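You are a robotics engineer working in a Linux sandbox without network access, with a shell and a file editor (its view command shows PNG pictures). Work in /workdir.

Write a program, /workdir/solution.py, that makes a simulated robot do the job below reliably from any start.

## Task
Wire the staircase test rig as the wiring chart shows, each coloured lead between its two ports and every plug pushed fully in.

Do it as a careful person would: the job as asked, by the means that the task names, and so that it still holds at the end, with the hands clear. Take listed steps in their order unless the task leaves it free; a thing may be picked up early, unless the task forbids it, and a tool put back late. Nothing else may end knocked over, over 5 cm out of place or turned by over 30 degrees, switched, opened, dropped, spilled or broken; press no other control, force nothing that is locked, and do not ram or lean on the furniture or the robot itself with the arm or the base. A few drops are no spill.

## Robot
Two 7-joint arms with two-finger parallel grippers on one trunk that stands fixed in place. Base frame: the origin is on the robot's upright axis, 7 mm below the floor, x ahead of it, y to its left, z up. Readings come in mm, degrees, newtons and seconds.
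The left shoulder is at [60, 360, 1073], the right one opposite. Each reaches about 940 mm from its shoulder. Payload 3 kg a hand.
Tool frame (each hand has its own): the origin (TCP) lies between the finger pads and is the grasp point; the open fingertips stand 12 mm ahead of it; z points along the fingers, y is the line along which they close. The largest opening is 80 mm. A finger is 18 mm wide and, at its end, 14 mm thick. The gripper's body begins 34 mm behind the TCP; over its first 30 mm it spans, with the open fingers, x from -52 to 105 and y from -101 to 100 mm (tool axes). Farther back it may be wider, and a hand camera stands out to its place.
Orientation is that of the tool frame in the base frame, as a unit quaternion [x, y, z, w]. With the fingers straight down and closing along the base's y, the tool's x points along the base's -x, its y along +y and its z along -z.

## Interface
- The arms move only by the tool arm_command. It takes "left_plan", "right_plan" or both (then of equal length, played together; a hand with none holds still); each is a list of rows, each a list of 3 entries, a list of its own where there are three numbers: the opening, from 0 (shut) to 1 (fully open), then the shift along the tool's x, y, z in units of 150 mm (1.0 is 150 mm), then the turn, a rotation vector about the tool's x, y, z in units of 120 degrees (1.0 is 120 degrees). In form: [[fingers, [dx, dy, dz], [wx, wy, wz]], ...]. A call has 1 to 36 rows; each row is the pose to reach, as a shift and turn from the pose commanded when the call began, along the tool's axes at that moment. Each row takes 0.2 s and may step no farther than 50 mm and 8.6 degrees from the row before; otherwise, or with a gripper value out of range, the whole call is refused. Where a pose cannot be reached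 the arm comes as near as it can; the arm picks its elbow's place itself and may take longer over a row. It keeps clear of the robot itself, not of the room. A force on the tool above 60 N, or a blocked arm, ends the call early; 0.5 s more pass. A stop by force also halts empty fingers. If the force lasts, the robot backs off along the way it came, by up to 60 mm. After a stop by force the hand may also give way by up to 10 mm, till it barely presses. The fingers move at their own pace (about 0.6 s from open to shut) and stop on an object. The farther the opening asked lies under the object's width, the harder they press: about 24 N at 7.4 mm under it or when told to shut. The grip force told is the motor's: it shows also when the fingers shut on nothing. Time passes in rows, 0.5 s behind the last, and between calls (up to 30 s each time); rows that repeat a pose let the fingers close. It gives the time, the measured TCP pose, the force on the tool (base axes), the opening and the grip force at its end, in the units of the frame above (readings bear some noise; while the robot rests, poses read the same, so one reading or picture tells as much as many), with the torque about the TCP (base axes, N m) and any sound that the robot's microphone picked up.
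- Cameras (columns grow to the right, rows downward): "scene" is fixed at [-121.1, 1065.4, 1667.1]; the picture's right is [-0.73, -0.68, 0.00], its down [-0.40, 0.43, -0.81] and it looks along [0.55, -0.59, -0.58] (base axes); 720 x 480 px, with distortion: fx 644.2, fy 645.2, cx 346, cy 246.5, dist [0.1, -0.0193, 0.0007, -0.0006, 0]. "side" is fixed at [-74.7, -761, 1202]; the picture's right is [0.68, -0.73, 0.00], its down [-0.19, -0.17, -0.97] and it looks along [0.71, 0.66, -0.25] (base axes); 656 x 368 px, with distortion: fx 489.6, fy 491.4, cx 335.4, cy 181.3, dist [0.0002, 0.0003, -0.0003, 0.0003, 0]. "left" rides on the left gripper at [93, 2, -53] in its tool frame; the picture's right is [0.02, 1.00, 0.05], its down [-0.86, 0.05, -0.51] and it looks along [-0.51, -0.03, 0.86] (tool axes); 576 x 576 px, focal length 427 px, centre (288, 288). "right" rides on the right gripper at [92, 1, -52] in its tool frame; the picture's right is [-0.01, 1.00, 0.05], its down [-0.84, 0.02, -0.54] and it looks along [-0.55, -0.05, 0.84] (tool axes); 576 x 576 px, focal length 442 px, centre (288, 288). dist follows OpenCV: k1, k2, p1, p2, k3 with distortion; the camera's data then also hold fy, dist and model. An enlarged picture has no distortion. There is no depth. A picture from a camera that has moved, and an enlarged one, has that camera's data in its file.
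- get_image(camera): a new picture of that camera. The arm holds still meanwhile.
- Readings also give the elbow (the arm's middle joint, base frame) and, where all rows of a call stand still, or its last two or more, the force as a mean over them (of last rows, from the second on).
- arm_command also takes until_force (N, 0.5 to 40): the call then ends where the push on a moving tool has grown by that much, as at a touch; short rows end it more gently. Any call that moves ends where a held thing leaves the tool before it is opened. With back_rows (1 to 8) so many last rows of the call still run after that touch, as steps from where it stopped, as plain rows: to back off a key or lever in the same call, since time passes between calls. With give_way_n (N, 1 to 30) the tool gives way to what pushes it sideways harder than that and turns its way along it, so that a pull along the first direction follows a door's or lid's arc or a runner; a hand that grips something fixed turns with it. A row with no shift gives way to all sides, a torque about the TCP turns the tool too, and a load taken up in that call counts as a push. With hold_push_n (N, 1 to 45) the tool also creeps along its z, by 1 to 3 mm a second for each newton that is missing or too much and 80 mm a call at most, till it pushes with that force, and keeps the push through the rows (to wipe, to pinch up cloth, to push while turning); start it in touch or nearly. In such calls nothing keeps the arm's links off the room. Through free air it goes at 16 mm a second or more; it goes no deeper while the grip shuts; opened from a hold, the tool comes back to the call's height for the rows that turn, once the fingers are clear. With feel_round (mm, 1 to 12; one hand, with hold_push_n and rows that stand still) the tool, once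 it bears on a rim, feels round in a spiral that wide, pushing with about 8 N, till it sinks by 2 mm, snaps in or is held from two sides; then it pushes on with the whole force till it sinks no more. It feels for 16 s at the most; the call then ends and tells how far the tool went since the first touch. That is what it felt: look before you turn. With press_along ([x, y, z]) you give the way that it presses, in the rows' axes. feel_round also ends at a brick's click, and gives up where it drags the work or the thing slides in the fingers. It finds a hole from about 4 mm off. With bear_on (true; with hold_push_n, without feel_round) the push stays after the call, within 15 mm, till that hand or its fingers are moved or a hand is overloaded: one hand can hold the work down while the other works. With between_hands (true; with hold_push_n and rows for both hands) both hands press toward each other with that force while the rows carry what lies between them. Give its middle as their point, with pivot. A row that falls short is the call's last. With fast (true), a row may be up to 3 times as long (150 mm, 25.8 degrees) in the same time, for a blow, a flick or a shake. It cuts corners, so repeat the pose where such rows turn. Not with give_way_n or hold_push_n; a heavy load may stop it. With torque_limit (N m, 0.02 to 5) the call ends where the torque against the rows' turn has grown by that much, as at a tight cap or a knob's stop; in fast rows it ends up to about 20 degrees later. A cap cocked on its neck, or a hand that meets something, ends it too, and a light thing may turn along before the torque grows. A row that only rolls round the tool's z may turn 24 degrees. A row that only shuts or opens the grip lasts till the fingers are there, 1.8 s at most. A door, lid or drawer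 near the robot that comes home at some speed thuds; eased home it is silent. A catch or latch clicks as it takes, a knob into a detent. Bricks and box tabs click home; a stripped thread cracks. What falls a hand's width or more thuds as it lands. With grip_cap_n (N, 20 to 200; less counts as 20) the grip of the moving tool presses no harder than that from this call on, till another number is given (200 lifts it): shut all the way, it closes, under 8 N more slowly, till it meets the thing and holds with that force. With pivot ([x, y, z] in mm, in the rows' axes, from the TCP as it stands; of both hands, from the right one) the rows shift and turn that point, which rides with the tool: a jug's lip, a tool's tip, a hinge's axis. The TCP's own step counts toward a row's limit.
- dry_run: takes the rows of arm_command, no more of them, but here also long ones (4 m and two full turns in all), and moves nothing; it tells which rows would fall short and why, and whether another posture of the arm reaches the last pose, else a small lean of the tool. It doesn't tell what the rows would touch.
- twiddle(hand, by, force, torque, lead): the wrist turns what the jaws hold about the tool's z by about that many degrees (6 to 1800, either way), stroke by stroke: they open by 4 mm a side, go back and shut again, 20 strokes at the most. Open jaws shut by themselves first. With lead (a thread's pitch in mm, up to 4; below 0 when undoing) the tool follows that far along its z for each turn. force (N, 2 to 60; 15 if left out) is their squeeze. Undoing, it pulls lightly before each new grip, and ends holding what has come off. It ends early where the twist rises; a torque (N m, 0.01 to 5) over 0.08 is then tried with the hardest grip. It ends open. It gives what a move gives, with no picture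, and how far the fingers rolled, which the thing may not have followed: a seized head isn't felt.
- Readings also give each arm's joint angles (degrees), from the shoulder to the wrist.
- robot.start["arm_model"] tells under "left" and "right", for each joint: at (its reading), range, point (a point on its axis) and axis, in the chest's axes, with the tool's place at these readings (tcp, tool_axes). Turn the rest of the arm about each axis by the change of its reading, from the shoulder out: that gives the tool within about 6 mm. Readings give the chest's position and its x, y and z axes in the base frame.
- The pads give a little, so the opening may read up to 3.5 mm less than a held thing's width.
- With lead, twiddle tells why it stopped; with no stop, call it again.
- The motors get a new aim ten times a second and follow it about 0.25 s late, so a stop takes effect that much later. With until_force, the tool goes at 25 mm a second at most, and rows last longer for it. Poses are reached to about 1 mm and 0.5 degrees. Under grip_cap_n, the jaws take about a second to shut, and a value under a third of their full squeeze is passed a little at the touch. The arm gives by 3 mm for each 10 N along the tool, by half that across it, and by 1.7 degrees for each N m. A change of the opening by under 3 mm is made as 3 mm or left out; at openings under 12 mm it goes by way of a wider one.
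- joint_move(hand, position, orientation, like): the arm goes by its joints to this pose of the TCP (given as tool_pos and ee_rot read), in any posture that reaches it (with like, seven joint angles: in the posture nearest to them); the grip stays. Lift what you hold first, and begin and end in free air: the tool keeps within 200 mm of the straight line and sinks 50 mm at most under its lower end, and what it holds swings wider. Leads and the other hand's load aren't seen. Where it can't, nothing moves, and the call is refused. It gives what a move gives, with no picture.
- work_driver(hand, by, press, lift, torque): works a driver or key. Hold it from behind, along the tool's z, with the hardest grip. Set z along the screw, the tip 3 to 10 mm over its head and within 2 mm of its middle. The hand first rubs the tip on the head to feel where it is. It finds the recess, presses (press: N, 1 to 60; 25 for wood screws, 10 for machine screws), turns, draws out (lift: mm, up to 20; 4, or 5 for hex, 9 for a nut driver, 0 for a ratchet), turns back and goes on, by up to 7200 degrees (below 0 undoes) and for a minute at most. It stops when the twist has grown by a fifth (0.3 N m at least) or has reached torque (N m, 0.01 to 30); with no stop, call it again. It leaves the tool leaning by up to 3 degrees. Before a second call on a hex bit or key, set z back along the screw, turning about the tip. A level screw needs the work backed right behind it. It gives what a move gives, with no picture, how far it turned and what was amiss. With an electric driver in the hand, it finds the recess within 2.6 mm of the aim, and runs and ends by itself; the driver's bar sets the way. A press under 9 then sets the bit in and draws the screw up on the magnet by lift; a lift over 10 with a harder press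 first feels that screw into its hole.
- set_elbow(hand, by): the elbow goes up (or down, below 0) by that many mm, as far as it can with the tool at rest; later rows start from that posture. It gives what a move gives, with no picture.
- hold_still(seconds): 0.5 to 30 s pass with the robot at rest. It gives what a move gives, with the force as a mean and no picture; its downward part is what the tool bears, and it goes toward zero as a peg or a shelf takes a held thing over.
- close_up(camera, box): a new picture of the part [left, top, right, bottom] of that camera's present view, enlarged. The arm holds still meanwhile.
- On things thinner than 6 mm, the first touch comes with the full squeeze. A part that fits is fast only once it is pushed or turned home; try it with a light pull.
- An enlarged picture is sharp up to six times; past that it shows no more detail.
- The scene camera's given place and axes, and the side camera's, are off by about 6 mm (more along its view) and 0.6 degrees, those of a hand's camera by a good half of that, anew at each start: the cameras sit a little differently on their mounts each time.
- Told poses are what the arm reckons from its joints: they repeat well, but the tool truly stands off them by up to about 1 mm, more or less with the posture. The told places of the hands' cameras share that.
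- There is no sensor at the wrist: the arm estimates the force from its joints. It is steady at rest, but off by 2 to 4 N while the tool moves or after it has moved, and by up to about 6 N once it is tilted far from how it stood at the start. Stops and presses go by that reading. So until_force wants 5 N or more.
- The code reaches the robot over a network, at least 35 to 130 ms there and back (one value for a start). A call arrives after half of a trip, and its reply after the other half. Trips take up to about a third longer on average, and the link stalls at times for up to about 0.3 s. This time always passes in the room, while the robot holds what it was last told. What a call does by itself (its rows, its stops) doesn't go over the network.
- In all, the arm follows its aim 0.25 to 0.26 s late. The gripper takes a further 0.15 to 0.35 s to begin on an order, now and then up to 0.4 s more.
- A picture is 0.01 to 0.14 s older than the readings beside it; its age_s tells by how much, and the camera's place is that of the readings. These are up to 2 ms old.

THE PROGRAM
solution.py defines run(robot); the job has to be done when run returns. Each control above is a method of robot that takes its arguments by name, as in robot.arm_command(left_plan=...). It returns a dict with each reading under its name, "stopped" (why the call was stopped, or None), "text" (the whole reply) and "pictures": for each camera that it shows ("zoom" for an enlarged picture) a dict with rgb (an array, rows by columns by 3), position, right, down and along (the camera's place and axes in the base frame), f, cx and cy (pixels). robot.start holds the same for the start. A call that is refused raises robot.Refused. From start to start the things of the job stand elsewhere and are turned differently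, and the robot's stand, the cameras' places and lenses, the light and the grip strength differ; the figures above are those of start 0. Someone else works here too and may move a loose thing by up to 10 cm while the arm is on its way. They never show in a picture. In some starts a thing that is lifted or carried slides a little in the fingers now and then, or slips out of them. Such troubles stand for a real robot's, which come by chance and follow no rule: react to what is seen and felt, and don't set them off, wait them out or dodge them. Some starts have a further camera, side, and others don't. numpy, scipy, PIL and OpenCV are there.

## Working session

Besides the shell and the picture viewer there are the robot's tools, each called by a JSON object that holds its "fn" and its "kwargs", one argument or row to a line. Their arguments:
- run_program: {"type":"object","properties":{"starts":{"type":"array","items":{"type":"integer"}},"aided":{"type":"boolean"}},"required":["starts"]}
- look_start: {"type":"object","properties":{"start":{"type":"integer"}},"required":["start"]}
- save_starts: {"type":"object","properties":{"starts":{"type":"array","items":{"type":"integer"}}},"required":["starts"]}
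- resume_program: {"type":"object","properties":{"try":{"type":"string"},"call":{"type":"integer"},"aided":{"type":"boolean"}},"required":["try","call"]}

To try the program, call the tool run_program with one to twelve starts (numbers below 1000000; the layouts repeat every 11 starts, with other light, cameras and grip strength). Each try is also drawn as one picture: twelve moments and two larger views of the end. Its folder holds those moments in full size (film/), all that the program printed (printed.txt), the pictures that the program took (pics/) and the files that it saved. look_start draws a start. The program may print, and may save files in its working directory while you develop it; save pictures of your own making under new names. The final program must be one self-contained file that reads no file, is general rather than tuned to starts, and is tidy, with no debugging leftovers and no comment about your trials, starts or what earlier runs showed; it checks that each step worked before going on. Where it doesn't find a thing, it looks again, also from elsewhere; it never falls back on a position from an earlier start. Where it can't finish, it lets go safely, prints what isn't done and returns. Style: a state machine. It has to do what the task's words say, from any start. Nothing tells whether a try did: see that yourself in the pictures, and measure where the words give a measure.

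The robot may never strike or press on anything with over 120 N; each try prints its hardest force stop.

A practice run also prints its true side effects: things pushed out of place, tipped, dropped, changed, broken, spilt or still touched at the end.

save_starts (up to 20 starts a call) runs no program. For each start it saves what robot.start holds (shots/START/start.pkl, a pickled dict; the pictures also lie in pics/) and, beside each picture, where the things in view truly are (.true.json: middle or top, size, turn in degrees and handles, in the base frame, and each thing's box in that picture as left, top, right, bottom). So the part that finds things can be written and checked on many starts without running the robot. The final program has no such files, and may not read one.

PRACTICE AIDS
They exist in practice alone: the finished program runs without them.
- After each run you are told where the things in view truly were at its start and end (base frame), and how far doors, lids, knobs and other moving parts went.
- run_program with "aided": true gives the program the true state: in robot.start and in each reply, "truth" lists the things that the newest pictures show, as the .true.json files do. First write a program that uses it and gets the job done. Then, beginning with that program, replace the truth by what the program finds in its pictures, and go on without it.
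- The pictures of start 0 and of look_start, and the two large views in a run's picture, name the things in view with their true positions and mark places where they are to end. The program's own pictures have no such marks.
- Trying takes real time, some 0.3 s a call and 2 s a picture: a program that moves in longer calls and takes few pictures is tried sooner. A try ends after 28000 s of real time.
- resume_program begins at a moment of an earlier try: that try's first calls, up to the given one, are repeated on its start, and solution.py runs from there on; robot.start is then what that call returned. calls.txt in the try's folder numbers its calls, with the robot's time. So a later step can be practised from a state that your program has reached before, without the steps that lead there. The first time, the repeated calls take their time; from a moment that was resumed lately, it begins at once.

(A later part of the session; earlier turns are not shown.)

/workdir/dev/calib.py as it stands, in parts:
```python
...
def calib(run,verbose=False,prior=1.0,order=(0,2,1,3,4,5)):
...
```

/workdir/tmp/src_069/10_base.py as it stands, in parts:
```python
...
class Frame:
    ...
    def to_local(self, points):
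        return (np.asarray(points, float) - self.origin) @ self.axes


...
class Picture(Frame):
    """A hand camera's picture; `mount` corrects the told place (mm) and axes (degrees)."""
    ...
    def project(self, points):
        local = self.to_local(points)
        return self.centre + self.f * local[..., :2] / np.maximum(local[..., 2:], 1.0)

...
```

```bash
cd /workdir && sed -n 1,175p src/40_plan.py; grep -n "rig\.bench\|\.bench" src/*.py
```

```text
# Points on the hand's underside, front and back, on its camera and on its fingers (tool frame).
HAND = np.vstack([
    box(np.linspace(-22, 22, 6), np.linspace(-102, 102, 26), [-34]),
    box((-42, -32, 32, 42), np.linspace(-102, 102, 26), [-37]),
    box((-52, 52), np.linspace(-102, 102, 26), (-42, -60, -80, -110)),
    box((65, 80, 100), (-22, 0, 22), [-42]),
    box([118], (-22, 0, 22), (-66, -100)),
    box((-11, 11), (-39, 39), [-20]),
    box((-9, 9), (-26, -12, 12, 26), [FINGER_TIP])])

# Ways to grip, the best first: the hand's turn against the plug or the cord, and its tilt.
WAYS_TO_PLUG_IN = list(itertools.product((0, 15, -15, 30, -30), (18, 13)))
WAYS_TO_MOVE = [(skew + turn, tilt) for skew in (0, 25, -25) for tilt in (0, 25, -25, -40) for turn in (0, 180)]
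GRIP_BACK = 17.0
NUDGE = 36.0
CARRY_HEIGHTS = (90.0, 130.0)

# A cord keeps a bend in its middle; this is how far each boot lies from that bend.
LEG = 150.0


def touch_height(tilt):
    """The TCP's height when the fingertips touch the bench."""
    return FINGER_TIP * np.cos(np.radians(tilt)) + FINGER_HALF_WIDTH * abs(np.sin(np.radians(tilt))) + 0.5


def plug_with_boot_at(place, yaw):
    return Frame.pointing(place + (BODY + BOOT) * heading(yaw), yaw)


def towed(plug, point, target):
    """Where a plug comes to lie when its cord is drawn from that point to the target."""
    boot = boot_of(plug)
    pull, line = max(apart(boot, target) - apart(boot, point), 0.0), yaw_of(boot - target)
    return plug_with_boot_at(boot - pull * heading(line), line + wrap(plug.bearing - line) * np.exp(-pull / 40))


class Job:
    """A grip on a lead that lies on the bench, or with no width a touch from above.

    With a route, it only serves to move the lead along that.
    """

    def __init__(self, colour, arm, pose, width, plug):
        self.colour, self.arm, self.pose, self.width, self.plug = colour, arm, pose, width, plug
        self.opening = self.route = None


class Hold:
    """How a plug sits in the fingers: its place in the tool frame, and the tilt that makes it level."""

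    def __init__(self, pose, plug):
        self.place = pose.to_local(plug.origin) * [1, 0, 1]
        x, _, z = plug.axes[:, 0] @ pose.axes
        self.tilt = float(np.degrees(np.arctan2(z, -x)))

    @staticmethod
    def after_grip(pose, plug):
        """The closing fingers turn a lying plug into line with them."""
        return Hold(pose, Frame.pointing(plug.to_base([-GRIP_BACK, 0, 0]) + GRIP_BACK * heading(pose.yaw), pose.yaw))

    def pose_for(self, origin, yaw):
        """The tool pose that has the plug level at that place."""
        pose = Pose(origin, yaw, self.tilt)
        return pose.shifted(-pose.axes @ self.place)

    def plug_at(self, pose):
        return Frame.pointing(pose.to_base(self.place), pose.yaw, pose.tilt - self.tilt)


class Planner:
    """Finds grips and ways that are clear on the bench map."""

    def __init__(self, bench_map, arms):
        self.map, self.rig, self.arms = bench_map, bench_map.rig, arms
        self.failed_grips = []

    def nearest_first(self, point):
        return sorted(self.arms, key=lambda arm: np.linalg.norm(arm.shoulder - point))

    def arms_for(self, port):
        """The arms that reach a port with a plug, the nearer one first."""
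        pose = Pose(self.rig.seat(port).to_base([-GRIP_BACK, 0, 8]), self.rig.yaw, WAYS_TO_PLUG_IN[0][1])
        near, far = self.nearest_first(pose.origin)
        return [near, far] if far.reaches(pose) else [near]

    # Grips.

    def fits(self, arm, pose):
        return arm.reaches(pose) and self.map.clears(pose.to_base(HAND))

    def hand_poses(self, point, along, ways, arms):
        """The poses with the fingertips on the bench at a point, in which a hand has room."""
        for (turn, tilt), arm in itertools.product(ways, arms):
            place = point - heading(along + turn) * FINGER_TIP * np.sin(np.radians(tilt))
            place[2] = arm.rig.bench + touch_height(tilt)
            pose = Pose(place, arm.unwound(place, along + turn), tilt)
            if self.fits(arm, pose):
                yield arm, pose

    def has_room(self, plug, arms):
        """Whether one of the hands has room to take a plug squarely, whatever lies beside it on the bench."""
        return any(self.hand_poses(plug.to_base([-GRIP_BACK, 0, 0]), plug.bearing, WAYS_TO_PLUG_IN[:1], arms))

    def finger_room(self, pose, opening):
        across = opening / 2 + np.linspace(0, FINGER_THICKNESS, 8)
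        tips = box(np.linspace(-FINGER_HALF_WIDTH, FINGER_HALF_WIDTH, 10), np.r_[across, -across], (FINGER_TIP, 2))
        return self.map.room[self.map.index(pose.to_base(tips))].min()

    def has_failed(self, pose):
        return any(apart(failed.origin, pose.origin) < 6 and np.abs(failed.angles - pose.angles).max() < 4.5
                   for failed in self.failed_grips)

    def grips(self, colour, point, along, ways, arms, plug=None):
        """The grips on a plug, or else on a cord, whose fingers come down on bare bench."""
        for arm, pose in self.hand_poses(point, along, ways, arms):
            job = Job(colour, arm, pose, 2 * (HALF_BODY if plug else CORD_RADIUS), plug)
            skew = np.radians(pose.yaw - along)
            span = (job.width + 2 * FINGER_HALF_WIDTH * abs(np.sin(skew))) / abs(np.cos(skew))
            room, job.opening = max((self.finger_room(pose, span + play), span + play) for play in (5, 7, 9, 11, 14))
            if room >= 2.0 and not self.has_failed(pose):
                yield job

    def plug_grips(self, colour, plug, ways, arms):
        return self.grips(colour, plug.to_base([-GRIP_BACK, 0, 0]), plug.bearing, ways, arms, plug)

    def cord_grips(self, colour, cord, k):
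        return self.grips(colour, cord[k], yaw_of(cord[k - 2] - cord[k + 2]), WAYS_TO_MOVE, self.nearest_first(cord[k]))

    def take(self, colour, plug, port, dip):
        """A grip with which the plug can be put into the port, or None. `dip` allows for a pin that points down."""
        arms = self.arms_for(port)
        for job in self.plug_grips(colour, plug, [(turn, tilt - dip) for turn, tilt in WAYS_TO_PLUG_IN], arms):
            seated = Hold.after_grip(job.pose, plug).pose_for(self.rig.ports[port], self.rig.yaw)
            if job.arm is arms[0] or job.arm.reaches(seated):
                return job
        return None

    # Ways.

    def route(self, arm, poses, heights, load=np.zeros((0, 3))):
        """The poses at the first of the heights at which the way through them is clear, or None."""
        points = np.vstack([HAND, load])
        for height in heights:
            lifted = [pose.at_height(arm.rig.bench + height) for pose in poses]
            way = (pose for here, there in zip(lifted, lifted[1:]) for pose in here.towards(there, 8.0, 5.0))
            if all(arm.reaches(pose) and self.map.clears(pose.to_base(points)) for pose in way):
                return lifted
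        return None

    def carry_route(self, arm, hold, goal, extra_high):
        """The way of a held plug round the rig's front corner, and over the cords there, to above the goal; or None."""
        start = arm.pose
        _, y, _ = self.rig.to_local(start.origin)
        end = self.rig.half_length + 45
        corner = [Pose(self.rig.spot(-85, np.sign(y) * end), *goal.angles)] if abs(y) > end else []
        plug = hold.plug_at(start).to_base(box(np.linspace(-BODY, PIN, 7), (-7, 7), [-HALF_BODY]))
        routes = (self.route(arm, [start, *between, goal], CARRY_HEIGHTS[extra_high:], start.to_local(plug))
                  for between in (corner, []))
        return next(filter(None, routes), None)

    def best_move(self, colour, options):
        """Of (worth, grip, the pose in which to let go), the best one that has a clear way; or None."""
        between_leads = self.map.room_for(colour, leads_only=True)
        for _, job, goal in sorted(options, key=lambda option: -option[0])[:400]:
            line = np.linspace(job.pose.origin, goal.origin, 40)
            over_hanging_cords = np.any(self.rig.faces(line) & (between_leads[self.map.index(line)] < 20))
            heights = touch_height(goal.tilt) + np.array([55] if over_hanging_cords else [15, 35])
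            job.route = self.fits(job.arm, goal) and self.route(job.arm, [job.pose, goal], heights)
            if job.route:
                return job
        return None

    # Moving a lead to where it can be taken.

src/20_rig.py:9:        self.bench = self.origin[2] - PORT_HEIGHT * scale
src/20_rig.py:14:        return self.to_base([x, y, self.bench + height - self.origin[2]])
src/30_see.py:153:    level = (rig.bench + HALF_BODY * rig.scale) * UP
src/30_see.py:222:        return bool(np.all(points[..., 2] - self.rig.bench > self.tops[self.index(points)] + 4.0))
src/40_plan.py:96:            place[2] = arm.rig.bench + touch_height(tilt)
src/40_plan.py:145:            lifted = [pose.at_height(arm.rig.bench + height) for pose in poses]
src/40_plan.py:281:            target = rig.spot(x, y, point[2] - rig.bench)
src/50_machine.py:81:            ends = [pose.at_height(max(pose.origin[2], self.rig.bench + SAFE_HEIGHT)) for pose in ends]
src/50_machine.py:137:        if self.arm.pose.origin[2] < self.rig.bench + height - 5:
src/50_machine.py:138:            self.draw_to(self.arm.pose.at_height(self.rig.bench + height))
src/50_machine.py:153:                lowest = arm.rig.bench + touch_height(arm.pose.tilt)
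src/50_machine.py:349:        self.travel(self.arm, planned.pose.at_height(self.rig.bench + SAFE_HEIGHT))
src/50_machine.py:366:        above = job.pose.at_height(self.rig.bench + ROCKER_HEIGHT)
src/50_machine.py:568:        self.travel(arm, pose.at_height(rig.bench + SAFE_HEIGHT))
```

```bash
cd /workdir && ls; ls dev tmp | head -120; cat dev/build.sh; cat dev/exp.py; cat dev/calib.py; cat tmp/probe.py; cat tmp/e8.py
```

```text
dev
pics
runs
shots
solution.py
src
start0
tmp
dev:
base.py
build.sh
calib.py
data.py
ed.py
exp.py
lint.py
log.py
log.sh
maps.py
mont.py
pics.py
ports0.py
replay.py
resume.py
survey.py
sv.py
tail.py
tr.sh

tmp:
a1.py
calib_old.pkl
cling.py
col.pkl
col.py
col2.py
det_new.pkl
det_old.pkl
diffs.pkl
e0.py
e1.py
e2.py
e3.py
e4.py
e5.py
e6.py
e7.py
e8.py
e9.py
final_057.py
first.py
grips.pkl
m.png
m1.png
p30.py
p31.py
p32.py
peek.py
probe.py
push.pkl
rb.npy
rb.pkl
row57.py
scenes0.png
scenes1.png
scenes2.png
src_010
src_012
src_024
src_029
src_036
src_037
src_038
src_050
src_056
src_069
sv
t1.py
t10.py
t11.py
t12.py
t13.py
t14.py
t15.py
t16.py
t17.py
t18.py
t19.py
t2.py
t20.py
t21.py
t22.py
t23.py
t24.py
t25.py
t26.py
t27.py
t28.log
t28.py
t29.py
t3.py
t30.py
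t31.py
t32.py
t33.py
t34.py
t35.py
t4.py
t5.py
t6.py
t7.py
t8.py
t9.py
t9r.py
tr.py
#!/bin/bash
# usage: build.sh [final] | build.sh "python options"
cd /workdir
if [ "$1" = final ]; then cat src/*.py > solution.py; else (cat src/*.py; sed "s/^#OPTIONS/$1/" dev/tail.py) > solution.py; fi
python3 -m pyflakes solution.py 2>/dev/null; python3 -c "import ast;ast.parse(open('solution.py').read())"; wc -l solution.py
# usage: exp.py run n script.py : solution.py that loads the machine of the last state begun at or before call n and runs experiment(M)
import sys,pickle,base64,glob
run,n=sys.argv[1],int(sys.argv[2]); last=None
with open(f'/workdir/runs/{run}/record.pkl','rb') as f:
    while True:
        try: it=pickle.load(f)
        except Exception: break
        if it[0]=='state' and it[2]<=n: last=it
src=''.join(open(f).read() for f in sorted(glob.glob('/workdir/src/*.py')))
opt=open(sys.argv[3]).read()+f"\nTraced.experiment = experiment\nRESUME=('experiment',{n},{base64.b64encode(last[3])!r})"
open('/workdir/solution.py','w').write(src+open('/workdir/dev/tail.py').read().replace('#OPTIONS',opt)); print(last[1],last[2])
exec(open('/workdir/dev/replay.py').read())
def saved(run,hand):
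    out=[]
    for f in sorted(glob.glob(f'/workdir/runs/{run}/pics/*_{hand}.png'),key=lambda f:int(os.path.basename(f).split('_')[0]))[1:]:
        d=json.load(open(f[:-3]+'json')); d={k:(np.array(v) if isinstance(v,list) else v) for k,v in d.items()}; d['file']=f; out.append(d)
    return out
def load(d): return dict(d,rgb=cv2.imread(d['file'])[...,::-1].copy())
def calib(run,verbose=False,prior=1.0,order=(0,2,1,3,4,5)):
    L,R=saved(run,'left'),saved(run,'right'); seq=(('left',L[1:7]),('right',R[:6]))
    target=np.array([740,-20,BENCH_GUESS+PORT_HEIGHT]); rig=find_rig(Picture(load(L[0]),np.zeros(6)),target)
    if rig is None:
        target[1]=-200; rig=find_rig(Picture(load(R[0]),np.zeros(6)),target); seq=(('right',R[1:7]),('left',L[1:7]))
    out={}
    for h,pics in seq:
        mount=np.zeros(6); S=[]; ls=rig.scale if out else prior
        for k in order:
            p=Picture(load(pics[k]),mount); add_sighting(S,p,rig); rig,mount,err=adjust(rig,S)
            if len(S)==1: rig=Rig(p.origin+prior*(rig.origin-p.origin),rig.yaw,rig.scale*prior)
            if verbose: print(h,S[-1][1],rig.origin,round(rig.yaw,2),round(rig.scale,3),mount,round(err,2),'bench',round(rig.bench,1))
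        out[h]=(rig,mount,err,S)
    return out
def run(robot):
    s=robot.start
    print({k:s[k] for k in ('clock','left_tool_pos','left_ee_rot','left_wrist_force','left_opening','right_tool_pos','right_wrist_force','right_opening','stopped')})
DEV_CLOCK=2600
_call=Arm.call
def experiment(M):
    def call(a,control,**kw):
        r=_call(a,control,**kw)
        if control=='arm_command' and a is M.arm:
            print('   ',a.name[0],a.rig.seat(M.port).to_local(a.pose.origin).round(1).tolist(),a.pose.angles.round(1),'F',(a.rig.axes.T@a.force).round(1),'T',np.round(r[a.name+'_wrist_torque'],2),'op',a.opening,'heard',r.get('heard'),'|',str(r['stopped'])[:100])
        return r
    Arm.call=call
    print(M.port, M.depth(), M.arm.force, M.arm.opening, M.arm.readings['stopped'])
    return M.push
def survey(M):
    p=M.watch_port(); p.centre+=M.sight_offset; M.gap_at(p,M.port,M.rig.leftward)
    return None
Traced.survey=survey
```

```bash
cd /workdir && ls runs | tail -20; ls runs/069_start500010; sed -n 425,470p runs/069_start500010/calls.txt | cut -c1-260; wc -l runs/069_start500010/calls.txt; cat runs/069_start500010/printed.txt | sort | uniq -c
```

```text
064_start300001
065_start119
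066_start61
067_start300001
068_start300001
069_start500000
069_start500001
069_start500002
069_start500003
069_start500004
069_start500005
069_start500006
069_start500007
069_start500008
069_start500009
069_start500010
069_start623456
070_start500010
071_start500010
072_start500010
calls.txt
film
film.png
pics
printed.txt
solution.py
425 1371.6 s arm_command
426 1373.5 s arm_command
427 1374.2 s arm_command
428 1375.4 s arm_command
429 1388.9 s arm_command
430 1390.4 s arm_command
431 1394.8 s arm_command
432 1394.8 s close_up
433 1396.0 s arm_command
434 1396.1 s close_up
435 1398.8 s arm_command
436 1399.5 s arm_command
437 1402.4 s arm_command
438 1404.7 s arm_command
439 1406.7 s arm_command
440 1407.9 s arm_command
441 1409.1 s arm_command
442 1409.8 s arm_command
443 1411.8 s arm_command
444 1413.1 s arm_command
445 1414.9 s arm_command
446 1416.7 s arm_command
447 1417.9 s arm_command
448 1418.7 s arm_command
449 1419.4 s arm_command
450 1420.2 s arm_command
451 1421.0 s arm_command
452 1424.0 s arm_command
453 1428.1 s arm_command
454 1430.3 s arm_command
455 1430.4 s get_image
456 1433.3 s arm_command
457 1433.3 s get_image
458 1436.4 s arm_command
459 1436.5 s get_image
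460 1438.3 s arm_command
461 1438.4 s dry_run
462 1443.2 s arm_command
463 1445.3 s arm_command
464 1446.1 s arm_command
465 1447.2 s arm_command
466 1462.0 s arm_command
467 1469.8 s arm_command
468 1471.3 s arm_command
469 1474.8 s arm_command
470 1474.9 s close_up
630 runs/069_start500010/calls.txt
      1 Not done. Leads not fully plugged in: brown, black, yellow.
     26 touch_down: a finger came down on something
```

```bash
cd /workdir && cat dev/tail.py; cat dev/ed.py; cat dev/resume.py
```

```text
import pickle, io, zlib, time, traceback, base64

def snap_dump(M):
    class P(pickle.Pickler):
        def persistent_id(s, o):
            if isinstance(o, type) and globals().get(o.__name__) is o and o.__module__ == Frame.__module__: return ('cls', o.__name__)
            if o is M.robot: return ('robot',)
            if isinstance(o, np.ndarray) and o.size > 200000 and not (M.map is not None and o is M.map.cells): return ('big', o.shape)
    f = io.BytesIO(); P(f).dump(M.__dict__); return zlib.compress(f.getvalue())

def snap_load(blob, robot):
    class U(pickle.Unpickler):
        def persistent_load(s, p):
            return globals()[p[1]] if p[0] == 'cls' else robot if p[0] == 'robot' else np.zeros(p[1], np.uint8)
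    M = Traced.__new__(Traced); M.__dict__.update(U(io.BytesIO(zlib.decompress(blob))).load())
    if M.map is not None:
        old = dict(M.map.__dict__); M.map.__init__(old['rig'], old.get('chart_row') or [M.rig.spot(330, 170), M.rig.spot(300, -130)]); M.map.cells, M.map.plugs = old['cells'], old['plugs']; M.map.tops = M.map.heights(M.seated); M.map.room = M.map.room_for(None)
    for a in M.arms.values(): a.port_offset = float(np.ravel(a.__dict__.get('port_offset', 0))[0]); a.__dict__.setdefault('heard_snap', False); a.parked = Pose(PARKED * [1, a.side, 1], 0.0); a.__dict__.setdefault('first_joints', [0, -22, 0, 141, 0, 61, 0])
    M.__dict__.setdefault('was_sent_on', False); M.__dict__.setdefault('dips', [0] * 5); M.__dict__.setdefault('snags', 0); M.__dict__.setdefault('pushes', [0] * 10); M.__dict__.setdefault('gaps', np.zeros(10))
    return M

class Recorder:
    def __init__(s, robot):
        s.robot, s.start, s.Refused, s.n = robot, robot.start, robot.Refused, 0
        s.f = open('record.pkl', 'wb')
    def put(s, *item):
        pickle.dump(item, s.f); s.f.flush()
    def __getattr__(s, name):
        def call(**kw):
            s.n += 1
            try: rep = getattr(s.robot, name)(**kw)
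            except s.Refused as e:
                s.put('call', name, kw, str(e)); raise
            r = dict(rep); r['pictures'] = {k: dict(v, rgb=cv2.imencode('.png', v['rgb'])[1]) for k, v in (rep.get('pictures') or {}).items()}
            s.put('call', name, kw, r)
            return rep
        return call

class Traced(WiringMachine):
    def go(M, state):
        while state:
            name = state.__name__; R = M.arm.readings
            if hasattr(M.robot, 'put'): M.robot.put('state', name, M.robot.n, snap_dump(M))
            info = ''
            if name in ('approach', 'touch_down'): info = f"{COLOURS[M.job.colour]} {'cord' if not M.job.plug else 'plug' if M.job.width else 'NUDGE'} {M.job.arm.name} {M.rig.to_local(M.job.pose.origin)[:2].round()} {M.job.pose.angles[:2].round()} op {M.job.opening:.0f}" + (f" -> {M.rig.to_local(M.job.route[-1].origin)[:2].round()} {M.job.route[-1].yaw:.0f}" if M.job.route else '')
            if name in ('insert', 'set_down'): info = f"port {M.port} tilt {M.hold.tilt:.1f} place {M.hold.place.round(1)} free {M.free_depth():.1f}"
            if name == 'check_seat' and not M.arm.heard_snap: print('NO SNAP')
            if name in ('push',): info = f"depth {M.depth():.1f} off {(M.rig.axes.T @ (M.arm.pose.origin - M.at_port(0).origin))[1:].round(1)}"
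            print(f"[{M.robot.n} {R['clock']:.0f}s] {name} {info}")
            try: state = state()
            except (Trouble, M.robot.Refused) as trouble:
                print(f"  TROUBLE {name}: {trouble} | {R.get('stopped')}")
                state = M.after_trouble(state)
            if M.troubles > DEV_TROUBLES or R['clock'] > DEV_CLOCK: print('DEV STOP'); break
    def carry_to(M, goal):
        M.carries = getattr(M, 'carries', 0) + 1
        rng = np.random.default_rng(int(M.rig.origin.sum() * 1000)); when = rng.choice(np.arange(1, 12), 3, replace=False)[:DEV_DROPS]; frac = rng.uniform(0.1, 1.2, 20)[M.carries % 20]
        if M.carries in when:
            route = M.planner.carry_route(M.arm, M.hold, goal, False); way = M.arm.path(route, 10.0, 7.0)
            M.creep(*way[:int(len(way) * frac) + 1], force=10.0); M.arm.set_fingers(30.0); M.arm.set_fingers(0.0)
            print('DEVDROP', M.rig.to_local(M.arm.pose.origin).round(), M.arm.opening); raise Trouble('dropped')
        WiringMachine.carry_to(M, goal)
    def park(M, arm):
        j = arm.readings[arm.name + '_joint angles']; WiringMachine.park(M, arm)
        if abs(j[2]) > 70 or abs(j[4]) > 100: print('   untwist', arm.name[0], round(j[2]), round(arm.readings[arm.name + '_joint angles'][2]))
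    def gap_at(M, *a):
        gap = WiringMachine.gap_at(M, *a); print('   gap', a[1], gap if gap is None else round(gap, 2)); return gap

DEV_TROUBLES, DEV_CLOCK, RESUME, DEV_DROPS = 8, 2500, None, 0
#OPTIONS

def run(robot):
    robot = Recorder(robot); t = time.time()
    try:
        if RESUME:
            M = snap_load(base64.b64decode(RESUME[2]), robot); robot.n = RESUME[1]; M.arm.readings.update({k: v for k, v in robot.start.items() if k != 'pictures'}); M.troubles = 0; M.go(getattr(M, RESUME[0]))
        else:
            M = Traced(robot); M.go(M.locate_rig)
    except Exception:
        traceback.print_exc(file=__import__('sys').stdout)
    print('real', round(time.time() - t)); print(' ' * 3000)
B='/workdir/src/10_base.py'; G='/workdir/src/20_rig.py'; C='/workdir/src/25_chart.py'; S='/workdir/src/30_see.py'; P='/workdir/src/40_plan.py'; M='/workdir/src/50_machine.py'; T='/workdir/dev/tail.py'
def sub(f,a,b):
    s=open(f).read(); assert s.count(a)==1,(f,s.count(a),a); open(f,'w').write(s.replace(a,b))
def between(f,a,b,new):
    s=open(f).read(); i=s.index(a); j=s.index(b,i) if b else len(s); open(f,'w').write(s[:i]+new+s[j:])
# usage: resume.py run n [options] : builds a dev solution.py that goes on from the state that began after call n
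import sys,pickle,base64,glob
run,n=sys.argv[1],int(sys.argv[2]); last=None
with open(f'/workdir/runs/{run}/record.pkl','rb') as f:
    while True:
        try: it=pickle.load(f)
        except Exception: break
        if it[0]=='state' and it[2]==n and (last is None): last=it
src=''.join(open(f).read() for f in sorted(glob.glob('/workdir/src/*.py')))
opt=(sys.argv[3]+'; ' if len(sys.argv)>3 else '')+f"RESUME=({last[1]!r},{n},{base64.b64encode(last[3])!r})"
open('/workdir/solution.py','w').write(src+open('/workdir/dev/tail.py').read().replace('#OPTIONS',opt)); print(last[1],n)
```

```bash
cd /workdir && cat > tmp/probe.py <<'EOF'
def run(robot):
    s=robot.start
    print({k:s.get(k) for k in ('clock','right_tool_pos','right_ee_rot','right_wrist_force','right_wrist_torque','right_opening','left_tool_pos','left_opening','stopped','heard')})
EOF
cp tmp/probe.py solution.py; sed -n 470,630p runs/069_start500010/calls.txt | awk '{printf "%s:%s:%s ", $1, $2, substr($4,1,3)}'; echo
```

```text
470:1474.9:clo 471:1476.1:arm 472:1476.2:clo 473:1478.8:arm 474:1479.6:arm 475:1482.7:arm 476:1485.1:arm 477:1486.3:arm 478:1487.5:arm 479:1488.2:arm 480:1489.8:arm 481:1491.0:arm 482:1492.4:arm 483:1495.8:arm 484:1500.0:arm 485:1502.1:arm 486:1502.2:get 487:1505.2:arm 488:1505.3:get 489:1510.2:arm 490:1510.2:get 491:1512.8:arm 492:1512.8:dry 493:1517.6:arm 494:1519.5:arm 495:1520.2:arm 496:1521.4:arm 497:1536.1:arm 498:1537.5:arm 499:1538.7:arm 500:1540.8:arm 501:1541.8:arm 502:1543.4:arm 503:1546.8:arm 504:1550.2:arm 505:1550.3:get 506:1552.3:arm 507:1557.5:joi 508:1559.1:arm 509:1559.1:get 510:1562.0:arm 511:1562.1:get 512:1563.9:arm 513:1564.0:dry 514:1568.9:arm 515:1571.0:arm 516:1571.8:arm 517:1572.9:arm 518:1586.1:arm 519:1587.5:arm 520:1591.9:arm 521:1592.0:clo 522:1593.2:arm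 523:1593.2:clo 524:1595.8:arm 525:1596.6:arm 526:1599.6:arm 527:1602.0:arm 528:1603.1:arm 529:1604.3:arm 530:1605.1:arm 531:1606.2:arm 532:1607.5:arm 533:1609.0:arm 534:1612.5:arm 535:1616.6:arm 536:1618.6:arm 537:1618.7:get 538:1621.5:arm 539:1621.6:get 540:1625.2:arm 541:1625.3:get 542:1627.0:arm 543:1627.1:dry 544:1632.0:arm 545:1634.0:arm 546:1634.7:arm 547:1636.0:arm 548:1650.6:arm 549:1652.4:arm 550:1653.8:arm 551:1657.8:arm 552:1657.9:clo 553:1659.1:arm 554:1659.1:clo 555:1661.8:arm 556:1662.5:arm 557:1665.5:arm 558:1667.7:arm 559:1668.8:arm 560:1669.8:arm 561:1671.2:arm 562:1672.4:arm 563:1674.0:arm 564:1677.5:arm 565:1681.6:arm 566:1683.4:arm 567:1683.4:get 568:1686.0:arm 569:1686.1:get 570:1689.0:arm 571:1693.6:arm 572:1693.7:get 573:1696.3:arm 574:1696.4:dry 575:1701.4:arm 576:1703.0:arm 577:1705.2:arm 578:1706.8:arm 579:1710.3:arm 580:1715.4:arm 581:1730.3:arm 582:1734.5:arm 583:1738.3:arm 584:1738.3:get 585:1741.3:arm 586:1741.4:get 587:1748.3:arm 588:1748.4:get 589:1750.8:arm 590:1750.9:dry 591:1755.8:arm 592:1757.4:arm 593:1759.6:arm 594:1761.1:arm 595:1764.6:arm 596:1769.6:arm 597:1784.0:arm 598:1788.5:arm 599:1792.3:arm 600:1792.3:get 601:1795.3:arm 602:1795.4:get 603:1800.3:arm 604:1800.3:get 605:1808.7:arm 606:1808.7:dry 607:1813.7:arm 608:1815.2:arm 609:1817.3:arm 610:1818.9:arm 611:1822.3:arm 612:1827.3:arm 613:1841.6:arm 614:1846.1:arm 615:1849.9:arm 616:1850.0:get 617:1852.6:arm 618:1852.7:get 619:1856.9:arm 620:1856.9:get 621:1859.6:arm 622:1859.7:dry 623:1864.7:arm 624:1866.5:arm 625:1868.8:arm 626:1870.2:arm 627:1873.7:arm 628:1878.6:arm 629:1893.5:arm 630:1897.6:arm 
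```

{"fn": "resume_program", "kwargs": {
  "try": "069_start500010",
  "call": 441
}}

```text
start 500010: the program ran to its end; ended at 1412 s after 0 calls; force stops 0; side effects: sr blue a is still touched; picture: runs/073_start500010/film.png
truly, at the start (base frame, mm): brown test lead middle [742.0, 97.0, 738.0]; brown plug middle [854.0, 102.0, 742.0], turned -99.0 degrees; brown plug middle [848.0, 58.0, 742.0], turned -99.0 degrees; black test lead middle [741.0, 212.0, 738.0]; black plug middle [849.0, 259.0, 742.0], turned -74.0 degrees; black plug middle [837.0, 238.0, 742.0], turned -61.0 degrees; yellow test lead middle [799.0, 156.0, 738.0]; yellow plug middle [909.0, 168.0, 742.0], turned -91.0 degrees; yellow plug middle [905.0, 124.0, 742.0], turned -100.0 degrees; red test lead middle [780.0, -454.0, 739.0]; red plug middle [890.0, -451.0, 742.0], turned -130.0 degrees; red plug middle [861.0, -485.0, 742.0], turned -130.0 degrees; blue test lead middle [547.0, -678.0, 738.0]; blue plug middle [644.0, -621.0, 742.0], turned -71.0 degrees; blue plug middle [658.0, -663.0, 742.0], turned -71.0 degrees; left test rig rocker middle [760.0, -64.0, 815.0], turned to -6.0 degrees (shut -6.0, open 6.0)
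truly, at the end (base frame, mm): brown test lead middle [742.0, 97.0, 738.0]; brown plug middle [854.0, 102.0, 742.0], turned -99.0 degrees; brown plug middle [848.0, 58.0, 742.0], turned -99.0 degrees; black test lead middle [741.0, 213.0, 738.0]; black plug middle [849.0, 259.0, 742.0], turned -74.0 degrees; black plug middle [838.0, 238.0, 742.0], turned -60.0 degrees; yellow test lead middle [799.0, 156.0, 738.0]; yellow plug middle [909.0, 168.0, 742.0], turned -91.0 degrees; yellow plug middle [905.0, 124.0, 742.0], turned -100.0 degrees; red test lead middle [780.0, -454.0, 739.0]; red plug middle [890.0, -451.0, 742.0], turned -130.0 degrees; red plug middle [861.0, -485.0, 742.0], turned -130.0 degrees; blue test lead middle [551.0, -486.0, 744.0]; blue plug middle [649.0, -402.0, 764.0], turned -99.0 degrees; blue plug middle [631.0, -618.0, 742.0], turned -136.0 degrees; right test rig rocker middle [728.0, -283.0, 815.0], turned to -6.0 degrees (shut -6.0, open 6.0)
truly, parts that move: left test rig rocker turns from -6 (shut) to 6 (open) degrees: -6 at the start, -6 to -6 on the way, -6 at the end; right test rig rocker turns from -6 (shut) to 6 (open) degrees: -6 at the start, -6 to -6 on the way, -6 at the end
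{'clock': 1411.6, 'right_tool_pos': [649.8, -402.8, 771.9], 'right_ee_rot': [0.075, 0.987, -0.007, 0.139], 'right_wrist_force': [-21.9, 4.0, 7.0], 'right_wrist_torque': [0.21, 0.46, 0.25], 'right_opening': 11.8, 'left_tool_pos': [600.3, -140.4, 861.4], 'left_opening': 79.9, 'stopped': None, 'heard': None}
```

{"fn": "resume_program", "kwargs": {
  "try": "069_start500010",
  "call": 451
}}

```text
start 500010: the program ran to its end; ended at 1425 s after 0 calls; force stops 0; side effects: none; picture: runs/074_start500010/film.png
truly, at the start (base frame, mm): brown test lead middle [742.0, 97.0, 738.0]; brown plug middle [854.0, 102.0, 742.0], turned -99.0 degrees; brown plug middle [848.0, 58.0, 742.0], turned -99.0 degrees; black test lead middle [741.0, 212.0, 738.0]; black plug middle [849.0, 259.0, 742.0], turned -74.0 degrees; black plug middle [837.0, 238.0, 742.0], turned -61.0 degrees; yellow test lead middle [799.0, 156.0, 738.0]; yellow plug middle [909.0, 168.0, 742.0], turned -91.0 degrees; yellow plug middle [905.0, 124.0, 742.0], turned -100.0 degrees; red test lead middle [780.0, -454.0, 739.0]; red plug middle [890.0, -451.0, 742.0], turned -130.0 degrees; red plug middle [861.0, -485.0, 742.0], turned -130.0 degrees; blue test lead middle [547.0, -678.0, 738.0]; blue plug middle [644.0, -621.0, 742.0], turned -71.0 degrees; blue plug middle [658.0, -663.0, 742.0], turned -71.0 degrees; left test rig rocker middle [760.0, -64.0, 815.0], turned to -6.0 degrees (shut -6.0, open 6.0)
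truly, at the end (base frame, mm): brown test lead middle [742.0, 97.0, 738.0]; brown plug middle [854.0, 102.0, 742.0], turned -99.0 degrees; brown plug middle [848.0, 58.0, 742.0], turned -99.0 degrees; black test lead middle [741.0, 213.0, 738.0]; black plug middle [849.0, 259.0, 742.0], turned -74.0 degrees; black plug middle [838.0, 238.0, 742.0], turned -60.0 degrees; yellow test lead middle [799.0, 156.0, 738.0]; yellow plug middle [909.0, 168.0, 742.0], turned -91.0 degrees; yellow plug middle [905.0, 124.0, 742.0], turned -100.0 degrees; red test lead middle [780.0, -454.0, 739.0]; red plug middle [890.0, -451.0, 742.0], turned -130.0 degrees; red plug middle [861.0, -485.0, 742.0], turned -130.0 degrees; blue test lead middle [551.0, -486.0, 743.0]; blue plug middle [649.0, -402.0, 764.0], turned -99.0 degrees; blue plug middle [631.0, -618.0, 742.0], turned -136.0 degrees; right test rig rocker middle [728.0, -283.0, 815.0], turned to -6.0 degrees (shut -6.0, open 6.0)
truly, parts that move: left test rig rocker turns from -6 (shut) to 6 (open) degrees: -6 at the start, -6 to -6 on the way, -6 at the end; right test rig rocker turns from -6 (shut) to 6 (open) degrees: -6 at the start, -6 to -6 on the way, -6 at the end
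{'clock': 1424.7, 'right_tool_pos': [650.0, -403.1, 823.9], 'right_ee_rot': [0.077, 0.988, -0.003, 0.137], 'right_wrist_force': [0.5, -1.9, 2.9], 'right_wrist_torque': [0.36, 0.18, 0.09], 'right_opening': 79.9, 'left_tool_pos': [600.7, -140.2, 861.1], 'left_opening': 79.9, 'stopped': None, 'heard': None}
```

{"fn": "resume_program", "kwargs": {
  "try": "069_start500010",
  "call": 559
}}

```text
start 500010: the program ran to its end; ended at 1677 s after 0 calls; force stops 0; side effects: none; picture: runs/075_start500010/film.png
truly, at the start (base frame, mm): brown test lead middle [742.0, 97.0, 738.0]; brown plug middle [854.0, 102.0, 742.0], turned -99.0 degrees; brown plug middle [848.0, 58.0, 742.0], turned -99.0 degrees; black test lead middle [741.0, 212.0, 738.0]; black plug middle [849.0, 259.0, 742.0], turned -74.0 degrees; black plug middle [837.0, 238.0, 742.0], turned -61.0 degrees; yellow test lead middle [799.0, 156.0, 738.0]; yellow plug middle [909.0, 168.0, 742.0], turned -91.0 degrees; yellow plug middle [905.0, 124.0, 742.0], turned -100.0 degrees; red test lead middle [780.0, -454.0, 739.0]; red plug middle [890.0, -451.0, 742.0], turned -130.0 degrees; red plug middle [861.0, -485.0, 742.0], turned -130.0 degrees; blue test lead middle [547.0, -678.0, 738.0]; blue plug middle [644.0, -621.0, 742.0], turned -71.0 degrees; blue plug middle [658.0, -663.0, 742.0], turned -71.0 degrees; left test rig rocker middle [760.0, -64.0, 815.0], turned to -6.0 degrees (shut -6.0, open 6.0)
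truly, at the end (base frame, mm): brown test lead middle [742.0, 97.0, 738.0]; brown plug middle [854.0, 102.0, 742.0], turned -99.0 degrees; brown plug middle [848.0, 58.0, 742.0], turned -99.0 degrees; black test lead middle [741.0, 213.0, 738.0]; black plug middle [849.0, 259.0, 742.0], turned -74.0 degrees; black plug middle [838.0, 238.0, 742.0], turned -60.0 degrees; yellow test lead middle [799.0, 156.0, 738.0]; yellow plug middle [909.0, 168.0, 742.0], turned -91.0 degrees; yellow plug middle [905.0, 124.0, 742.0], turned -100.0 degrees; red test lead middle [780.0, -454.0, 739.0]; red plug middle [890.0, -451.0, 742.0], turned -130.0 degrees; red plug middle [861.0, -485.0, 742.0], turned -130.0 degrees; blue test lead middle [541.0, -382.0, 746.0]; blue plug middle [649.0, -402.0, 764.0], turned -99.0 degrees; blue plug middle [639.0, -346.0, 743.0], turned -68.0 degrees; right test rig rocker middle [728.0, -283.0, 815.0], turned to -6.0 degrees (shut -6.0, open 6.0)
truly, parts that move: left test rig rocker turns from -6 (shut) to 6 (open) degrees: -6 at the start, -6 to -6 on the way, -6 at the end; right test rig rocker turns from -6 (shut) to 6 (open) degrees: -6 at the start, -6 to -6 on the way, -6 at the end
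{'clock': 1677.3, 'right_tool_pos': [622.8, -306.2, 781.4], 'right_ee_rot': [0.074, 0.985, -0.013, 0.155], 'right_wrist_force': [1.0, -0.1, -0.5], 'right_wrist_torque': [0.04, 0.08, -0.01], 'right_opening': 0.0, 'left_tool_pos': [616.8, -49.6, 857.3], 'left_opening': 79.9, 'stopped': None, 'heard': None}
```

{"fn": "resume_program", "kwargs": {
  "try": "069_start500010",
  "call": 446
}}

```text
start 500010: the program ran to its end; ended at 1420 s after 0 calls; force stops 0; side effects: none; picture: runs/076_start500010/film.png
truly, at the start (base frame, mm): brown test lead middle [742.0, 97.0, 738.0]; brown plug middle [854.0, 102.0, 742.0], turned -99.0 degrees; brown plug middle [848.0, 58.0, 742.0], turned -99.0 degrees; black test lead middle [741.0, 212.0, 738.0]; black plug middle [849.0, 259.0, 742.0], turned -74.0 degrees; black plug middle [837.0, 238.0, 742.0], turned -61.0 degrees; yellow test lead middle [799.0, 156.0, 738.0]; yellow plug middle [909.0, 168.0, 742.0], turned -91.0 degrees; yellow plug middle [905.0, 124.0, 742.0], turned -100.0 degrees; red test lead middle [780.0, -454.0, 739.0]; red plug middle [890.0, -451.0, 742.0], turned -130.0 degrees; red plug middle [861.0, -485.0, 742.0], turned -130.0 degrees; blue test lead middle [547.0, -678.0, 738.0]; blue plug middle [644.0, -621.0, 742.0], turned -71.0 degrees; blue plug middle [658.0, -663.0, 742.0], turned -71.0 degrees; left test rig rocker middle [760.0, -64.0, 815.0], turned to -6.0 degrees (shut -6.0, open 6.0)
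truly, at the end (base frame, mm): brown test lead middle [742.0, 97.0, 738.0]; brown plug middle [854.0, 102.0, 742.0], turned -99.0 degrees; brown plug middle [848.0, 58.0, 742.0], turned -99.0 degrees; black test lead middle [741.0, 213.0, 738.0]; black plug middle [849.0, 259.0, 742.0], turned -74.0 degrees; black plug middle [838.0, 238.0, 742.0], turned -60.0 degrees; yellow test lead middle [799.0, 156.0, 738.0]; yellow plug middle [909.0, 168.0, 742.0], turned -91.0 degrees; yellow plug middle [905.0, 124.0, 742.0], turned -100.0 degrees; red test lead middle [780.0, -454.0, 739.0]; red plug middle [890.0, -451.0, 742.0], turned -130.0 degrees; red plug middle [861.0, -485.0, 742.0], turned -130.0 degrees; blue test lead middle [551.0, -486.0, 743.0]; blue plug middle [649.0, -402.0, 764.0], turned -99.0 degrees; blue plug middle [631.0, -618.0, 742.0], turned -136.0 degrees; right test rig rocker middle [728.0, -283.0, 815.0], turned to -6.0 degrees (shut -6.0, open 6.0)
truly, parts that move: left test rig rocker turns from -6 (shut) to 6 (open) degrees: -6 at the start, -6 to -6 on the way, -6 at the end; right test rig rocker turns from -6 (shut) to 6 (open) degrees: -6 at the start, -6 to -6 on the way, -6 at the end
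{'clock': 1420.5, 'right_tool_pos': [650.1, -403.3, 847.3], 'right_ee_rot': [0.077, 0.987, -0.012, 0.14], 'right_wrist_force': [2.0, 1.0, 0.4], 'right_wrist_torque': [0.0, 0.27, -0.12], 'right_opening': 79.9, 'left_tool_pos': [600.8, -140.4, 860.9], 'left_opening': 79.9, 'stopped': None, 'heard': None}
```

```bash
cd /workdir && dev/build.sh final && diff -r src tmp/src_069 && echo same; cat tmp/t22.py; echo ----; cat tmp/t23.py; echo ----; cat dev/replay.py; ls runs/069_start500010/film
```

```text
1722 solution.py
same
exec(open('/workdir/dev/replay.py').read())
import glob,os
from multiprocessing import Pool
def one(run):
    R=Rec(run); out={'left':[], 'right':[]}
    for k,(name,n,_) in enumerate(R.states):
        if name=='touch_down' and k+1<len(R.states):
            M=R.machine(k); n1=R.states[k+1][1]
            if n1-n!=4 or not M.job.width: continue
            r=R.calls[n1-1][2]; a=M.job.arm
            out[a.name].append(f"{r[a.name+'_tool_pos'][2]-M.job.pose.origin[2]:.1f}{'' if r['stopped'] else '*'}{'' if M.job.plug else 'c'}")
    return f"{run} L-R {M.arms['left'].rig.bench-M.arms['right'].rig.bench:.1f}\n  L {' '.join(out['left'])}\n  R {' '.join(out['right'])}"
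runs=[os.path.basename(os.path.dirname(f)) for f in sorted(glob.glob('/workdir/runs/056*/record.pkl')+glob.glob('/workdir/runs/070*/record.pkl'))]
with Pool(8) as p: print('\n'.join(p.map(one,runs)))
----
exec(open('/workdir/dev/replay.py').read())
import glob,os
from multiprocessing import Pool
def one(run):
    R=Rec(run); t={'left':[], 'right':[]}; h={'left':[], 'right':[]}
    for k,(name,n,_) in enumerate(R.states):
        if name=='touch_down' and k+1<len(R.states):
            M=R.machine(k); n1=R.states[k+1][1]
            if n1-n!=4 or not M.job.width: continue
            r=R.calls[n1-1][2]; a=M.job.arm
            t[a.name].append(r[a.name+'_tool_pos'][2]-M.job.pose.origin[2])
        if name=='insert':
            M=R.machine(k); h[M.arm.name].append(M.at_port(PIN).origin[2]-M.arm.rig.origin[2])
    M=R.machine(len(R.states)-1)
    return [(run,a,np.median(t[a]),np.median(h[a]),M.gaps[:5].mean() if a=='left' else M.gaps[5:].mean(), M.gaps[:5].max() if a=='left' else M.gaps[5:].max()) for a in t]
runs=[os.path.basename(os.path.dirname(f)) for f in sorted(glob.glob('/workdir/runs/056*/record.pkl'))]
with Pool(8) as p: A=sum(p.map(one,runs),[])
A.sort(key=lambda a:a[2])
for a in A: print(a[0][-3:],a[1][0],'touch %.1f  tcp over port %.1f  inspect gap %.1f max %.1f'%a[2:])
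X=np.array([a[2:] for a in A]); print(np.polyfit(X[:,0],X[:,1],1),np.polyfit(X[:,0],X[:,2],1))
----
exec(open('/workdir/dev/data.py').read())
exec(open('/workdir/dev/tail.py').read())
np.set_printoptions(precision=2,suppress=True,linewidth=200)
class Done(Exception): pass
class Rec:
    def __init__(s,run):
        s.run=run; s.calls=[]; s.states=[]
        with open(f'/workdir/runs/{run}/record.pkl','rb') as f:
            while True:
                try: it=pickle.load(f)
                except Exception: break
                (s.calls if it[0]=='call' else s.states).append(it[1:])
    def reply(s,i):
        r=s.calls[i][2]
        if isinstance(r,str): return r
        r=dict(r); r['pictures']={k:dict(v,rgb=cv2.imdecode(v['rgb'],1)) for k,v in r['pictures'].items()}; return r
    def at(s,name=None,n=None):
        return [k for k,(a,b,_) in enumerate(s.states) if (name is None or a==name) and (n is None or b==n)]
    def machine(s,k):
        name,n,blob=s.states[k]; M=snap_load(blob,Fake(s,n)); M.__dict__.setdefault('tries',[0]*5); return M
    def pics(s,lo=0,hi=10**9):
        return [i for i,c in enumerate(s.calls) if lo<=i<hi and c[0] in('get_image','close_up') and not isinstance(c[2],str)]
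    def img(s,i):
        c=s.calls[i]; return s.reply(i)['pictures']['zoom' if c[0]=='close_up' else c[1]['camera']]['rgb'][...,::-1].copy()
class Fake:
    class Refused(Exception): pass
    def __init__(s,rec,n): s.rec,s.n=rec,n
    def __getattr__(s,name):
        if name.startswith('__') or name=='put': raise AttributeError
        def call(**kw):
            k=s.n
            if name in('get_image','close_up'):
                while k<len(s.rec.calls) and s.rec.calls[k][0] not in('get_image','close_up'): k+=1
            elif k<len(s.rec.calls) and s.rec.calls[k][0]!=name and name=='arm_command': return s.rec.reply(k-1)
            if k>=len(s.rec.calls) or s.rec.calls[k][0]!=name: raise Done(name)
            s.n=k+1; r=s.rec.reply(k)
            if isinstance(r,str): raise s.Refused(r)
            return r
        return call
def tile(ims,cols,w=None,out='/workdir/tmp/m.png',labels=None):
    L=[]
    for k,im in enumerate(ims):
        if w: im=cv2.resize(im,(w,int(w*im.shape[0]/im.shape[1])),interpolation=cv2.INTER_AREA)
        im=np.ascontiguousarray(im)
        if labels: cv2.putText(im,str(labels[k]),(3,12),0,0.42,(0,255,255),1)
        L.append(im)
    h=max(i.shape[0] for i in L); W=max(i.shape[1] for i in L)
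    L=[np.pad(i,((0,h-i.shape[0]),(0,W-i.shape[1]),(0,0))) for i in L]
    while len(L)%cols: L.append(L[0]*0)
    cv2.imwrite(out,np.vstack([np.hstack(L[i:i+cols]) for i in range(0,len(L),cols)]))
def draw_fit(pic,plug,solids,hidden=None,im=None,col=(0,255,0)):
    im=pic.rgb[...,::-1].copy() if im is None else im
    if hidden is not None: cv2.drawContours(im,cv2.findContours(hidden.astype(np.uint8),1,2)[0],-1,(255,0,255),1)
    for p in plug_outline(pic,plug,solids)[0]: cv2.circle(im,tuple(p.round().astype(int).tolist()),1,col,-1)
    return im
FITS=[]; _fit=fit_plug
def fit_plug(picture,likeness,hidden,plug,scale,*a,**k):
    r=_fit(picture,likeness,hidden,plug,scale,*a,**k); FITS.append((picture,likeness,hidden,plug,plug_solids(scale,0),r)); del FITS[:-12]; return r
00_0s.png
01_42s.png
02_91s.png
03_148s.png
04_262s.png
05_403s.png
06_644s.png
07_904s.png
08_1117s.png
09_1309s.png
10_1632s.png
11_1898s.png
```

```bash
cd /workdir && cat > tmp/t40.py <<'EOF'
exec(open('/workdir/dev/calib.py').read())
import sys
out=calib(sys.argv[1],True,order=range(6))
for h,(rig,mount,err,S) in out.items():
    print(h)
    for data,nums,px in S:
        p=Picture(data,mount); mm=p.to_local(rig.ports[nums])[:,2:]/p.f
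        e=(p.project(rig.ports[nums])-px)*mm
        print('  ',nums,'ex',e[:,0],'ey',e[:,1])
EOF
python3 tmp/t40.py 069_start500010
```

```text
right [6 7 4 5 3 9 8 2 0 1] [ 687.96 -214.2   768.99] -8.29 1.0 [-0.   -0.    0.   -0.06  0.14  0.22] 0.05 bench 740.0
right [4 8 9 5 7 6] [ 689.63 -214.32  765.  ] -8.45 1.019 [ 0.66 -1.36 -3.46  0.1   0.02  0.34] 0.08 bench 735.4
right [6 9 7 8 4 5 3 2 1 0] [ 691.26 -212.74  766.54] -8.53 1.027 [ 1.22 -0.36 -5.61 -0.1   0.12  0.38] 0.08 bench 736.8
right [7 6 8 4 9 3 5] [ 691.36 -211.52  764.39] -8.66 1.023 [ 3.29 -0.71 -3.22  0.07 -0.    0.5 ] 0.16 bench 734.7
right [2 6 5 4 3] [ 691.13 -211.09  764.37] -8.57 1.027 [ 2.29 -1.14 -3.86  0.03  0.2   0.5 ] 0.32 bench 734.6
right [5 8 7 6 9] [ 691.13 -211.12  764.73] -8.56 1.027 [ 2.59 -1.17 -4.1  -0.03  0.15  0.45] 0.35 bench 735.0
left [0 2 1 7 4 8 9 3 5 6] [ 685.12 -210.91  765.6 ] -8.22 1.0 [-0.    0.    0.    0.07  0.21  0.33] 0.06 bench 736.6
left [4 3 2 1 0] [ 689.7  -213.02  761.94] -8.41 1.012 [ 0.47 -0.45  1.85  0.03  0.07  0.44] 0.06 bench 732.6
left [3 4 2 1 5 0 6 7 8 9] [ 690.2  -212.22  761.96] -8.41 1.012 [1.29 0.12 1.94 0.1  0.08 0.43] 0.05 bench 732.6
left [4 2 5 1 3 6 0] [ 689.44 -212.01  761.77] -8.55 1.015 [ 1.39 -0.66  0.21  0.06  0.04  0.5 ] 0.21 bench 732.3
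left [3 4 5] [ 689.31 -211.95  761.35] -8.62 1.016 [ 1.47 -0.68 -0.34  0.12  0.03  0.56] 0.26 bench 731.9
left [2 1 0] [ 689.34 -211.95  761.05] -8.58 1.018 [ 1.33 -0.85 -0.66  0.14  0.06  0.55] 0.29 bench 731.5
right
   [6 7 4 5 3 9 8 2 0 1] ex [ 0.07 -0.07  0.39  0.17  0.39 -0.3  -0.12  0.29  0.19  0.24] ey [-0.15 -0.11 -0.14 -0.14 -0.22 -0.06 -0.1  -0.32 -0.39 -0.33]
   [4 8 9 5 7 6] ex [0.29 0.2  0.15 0.13 0.08 0.1 ] ey [0.06 0.12 0.12 0.07 0.09 0.08]
   [6 9 7 8 4 5 3 2 1 0] ex [-0.15 -0.16 -0.14 -0.09  0.03 -0.11 -0.01 -0.11 -0.11 -0.13] ey [0.12 0.03 0.07 0.08 0.2  0.14 0.22 0.15 0.18 0.18]
   [7 6 8 4 9 3 5] ex [-0.14  0.02 -0.33  0.43 -0.54  0.45  0.17] ey [0.41 0.37 0.48 0.25 0.54 0.25 0.31]
   [2 6 5 4 3] ex [-1.38 -0.82 -0.88 -0.89 -1.  ] ey [-0.27 -0.35 -0.31 -0.3  -0.08]
   [5 8 7 6 9] ex [0.51 0.6  0.48 0.53 0.47] ey [-0.31 -0.29 -0.28 -0.22 -0.12]
left
   [0 2 1 7 4 8 9 3 5 6] ex [-0.18 -0.03 -0.18  0.05  0.14  0.13  0.07  0.11  0.03  0.05] ey [ 0.02  0.03 -0.04  0.05 -0.04 -0.    0.05 -0.05  0.03  0.02]
   [4 3 2 1 0] ex [ 1.58  1.22  0.64  0.32 -0.  ] ey [-0.2  -0.18 -0.17 -0.13 -0.13]
   [3 4 2 1 5 0 6 7 8 9] ex [ 0.1   0.1   0.05  0.04 -0.03 -0.02 -0.07 -0.11 -0.07 -0.17] ey [-0.12 -0.08 -0.09 -0.11  0.01 -0.09  0.04  0.04  0.07  0.14]
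   [4 2 5 1 3 6 0] ex [-0.01 -0.   -0.22 -0.    0.02 -0.23  0.04] ey [-0.03 -0.14 -0.05 -0.14 -0.06 -0.04 -0.17]
   [3 4 5] ex [-0.4  -0.36 -0.48] ey [0.2  0.2  0.26]
   [2 1 0] ex [-0.33 -0.36 -0.3 ] ey [0.34 0.29 0.31]
```

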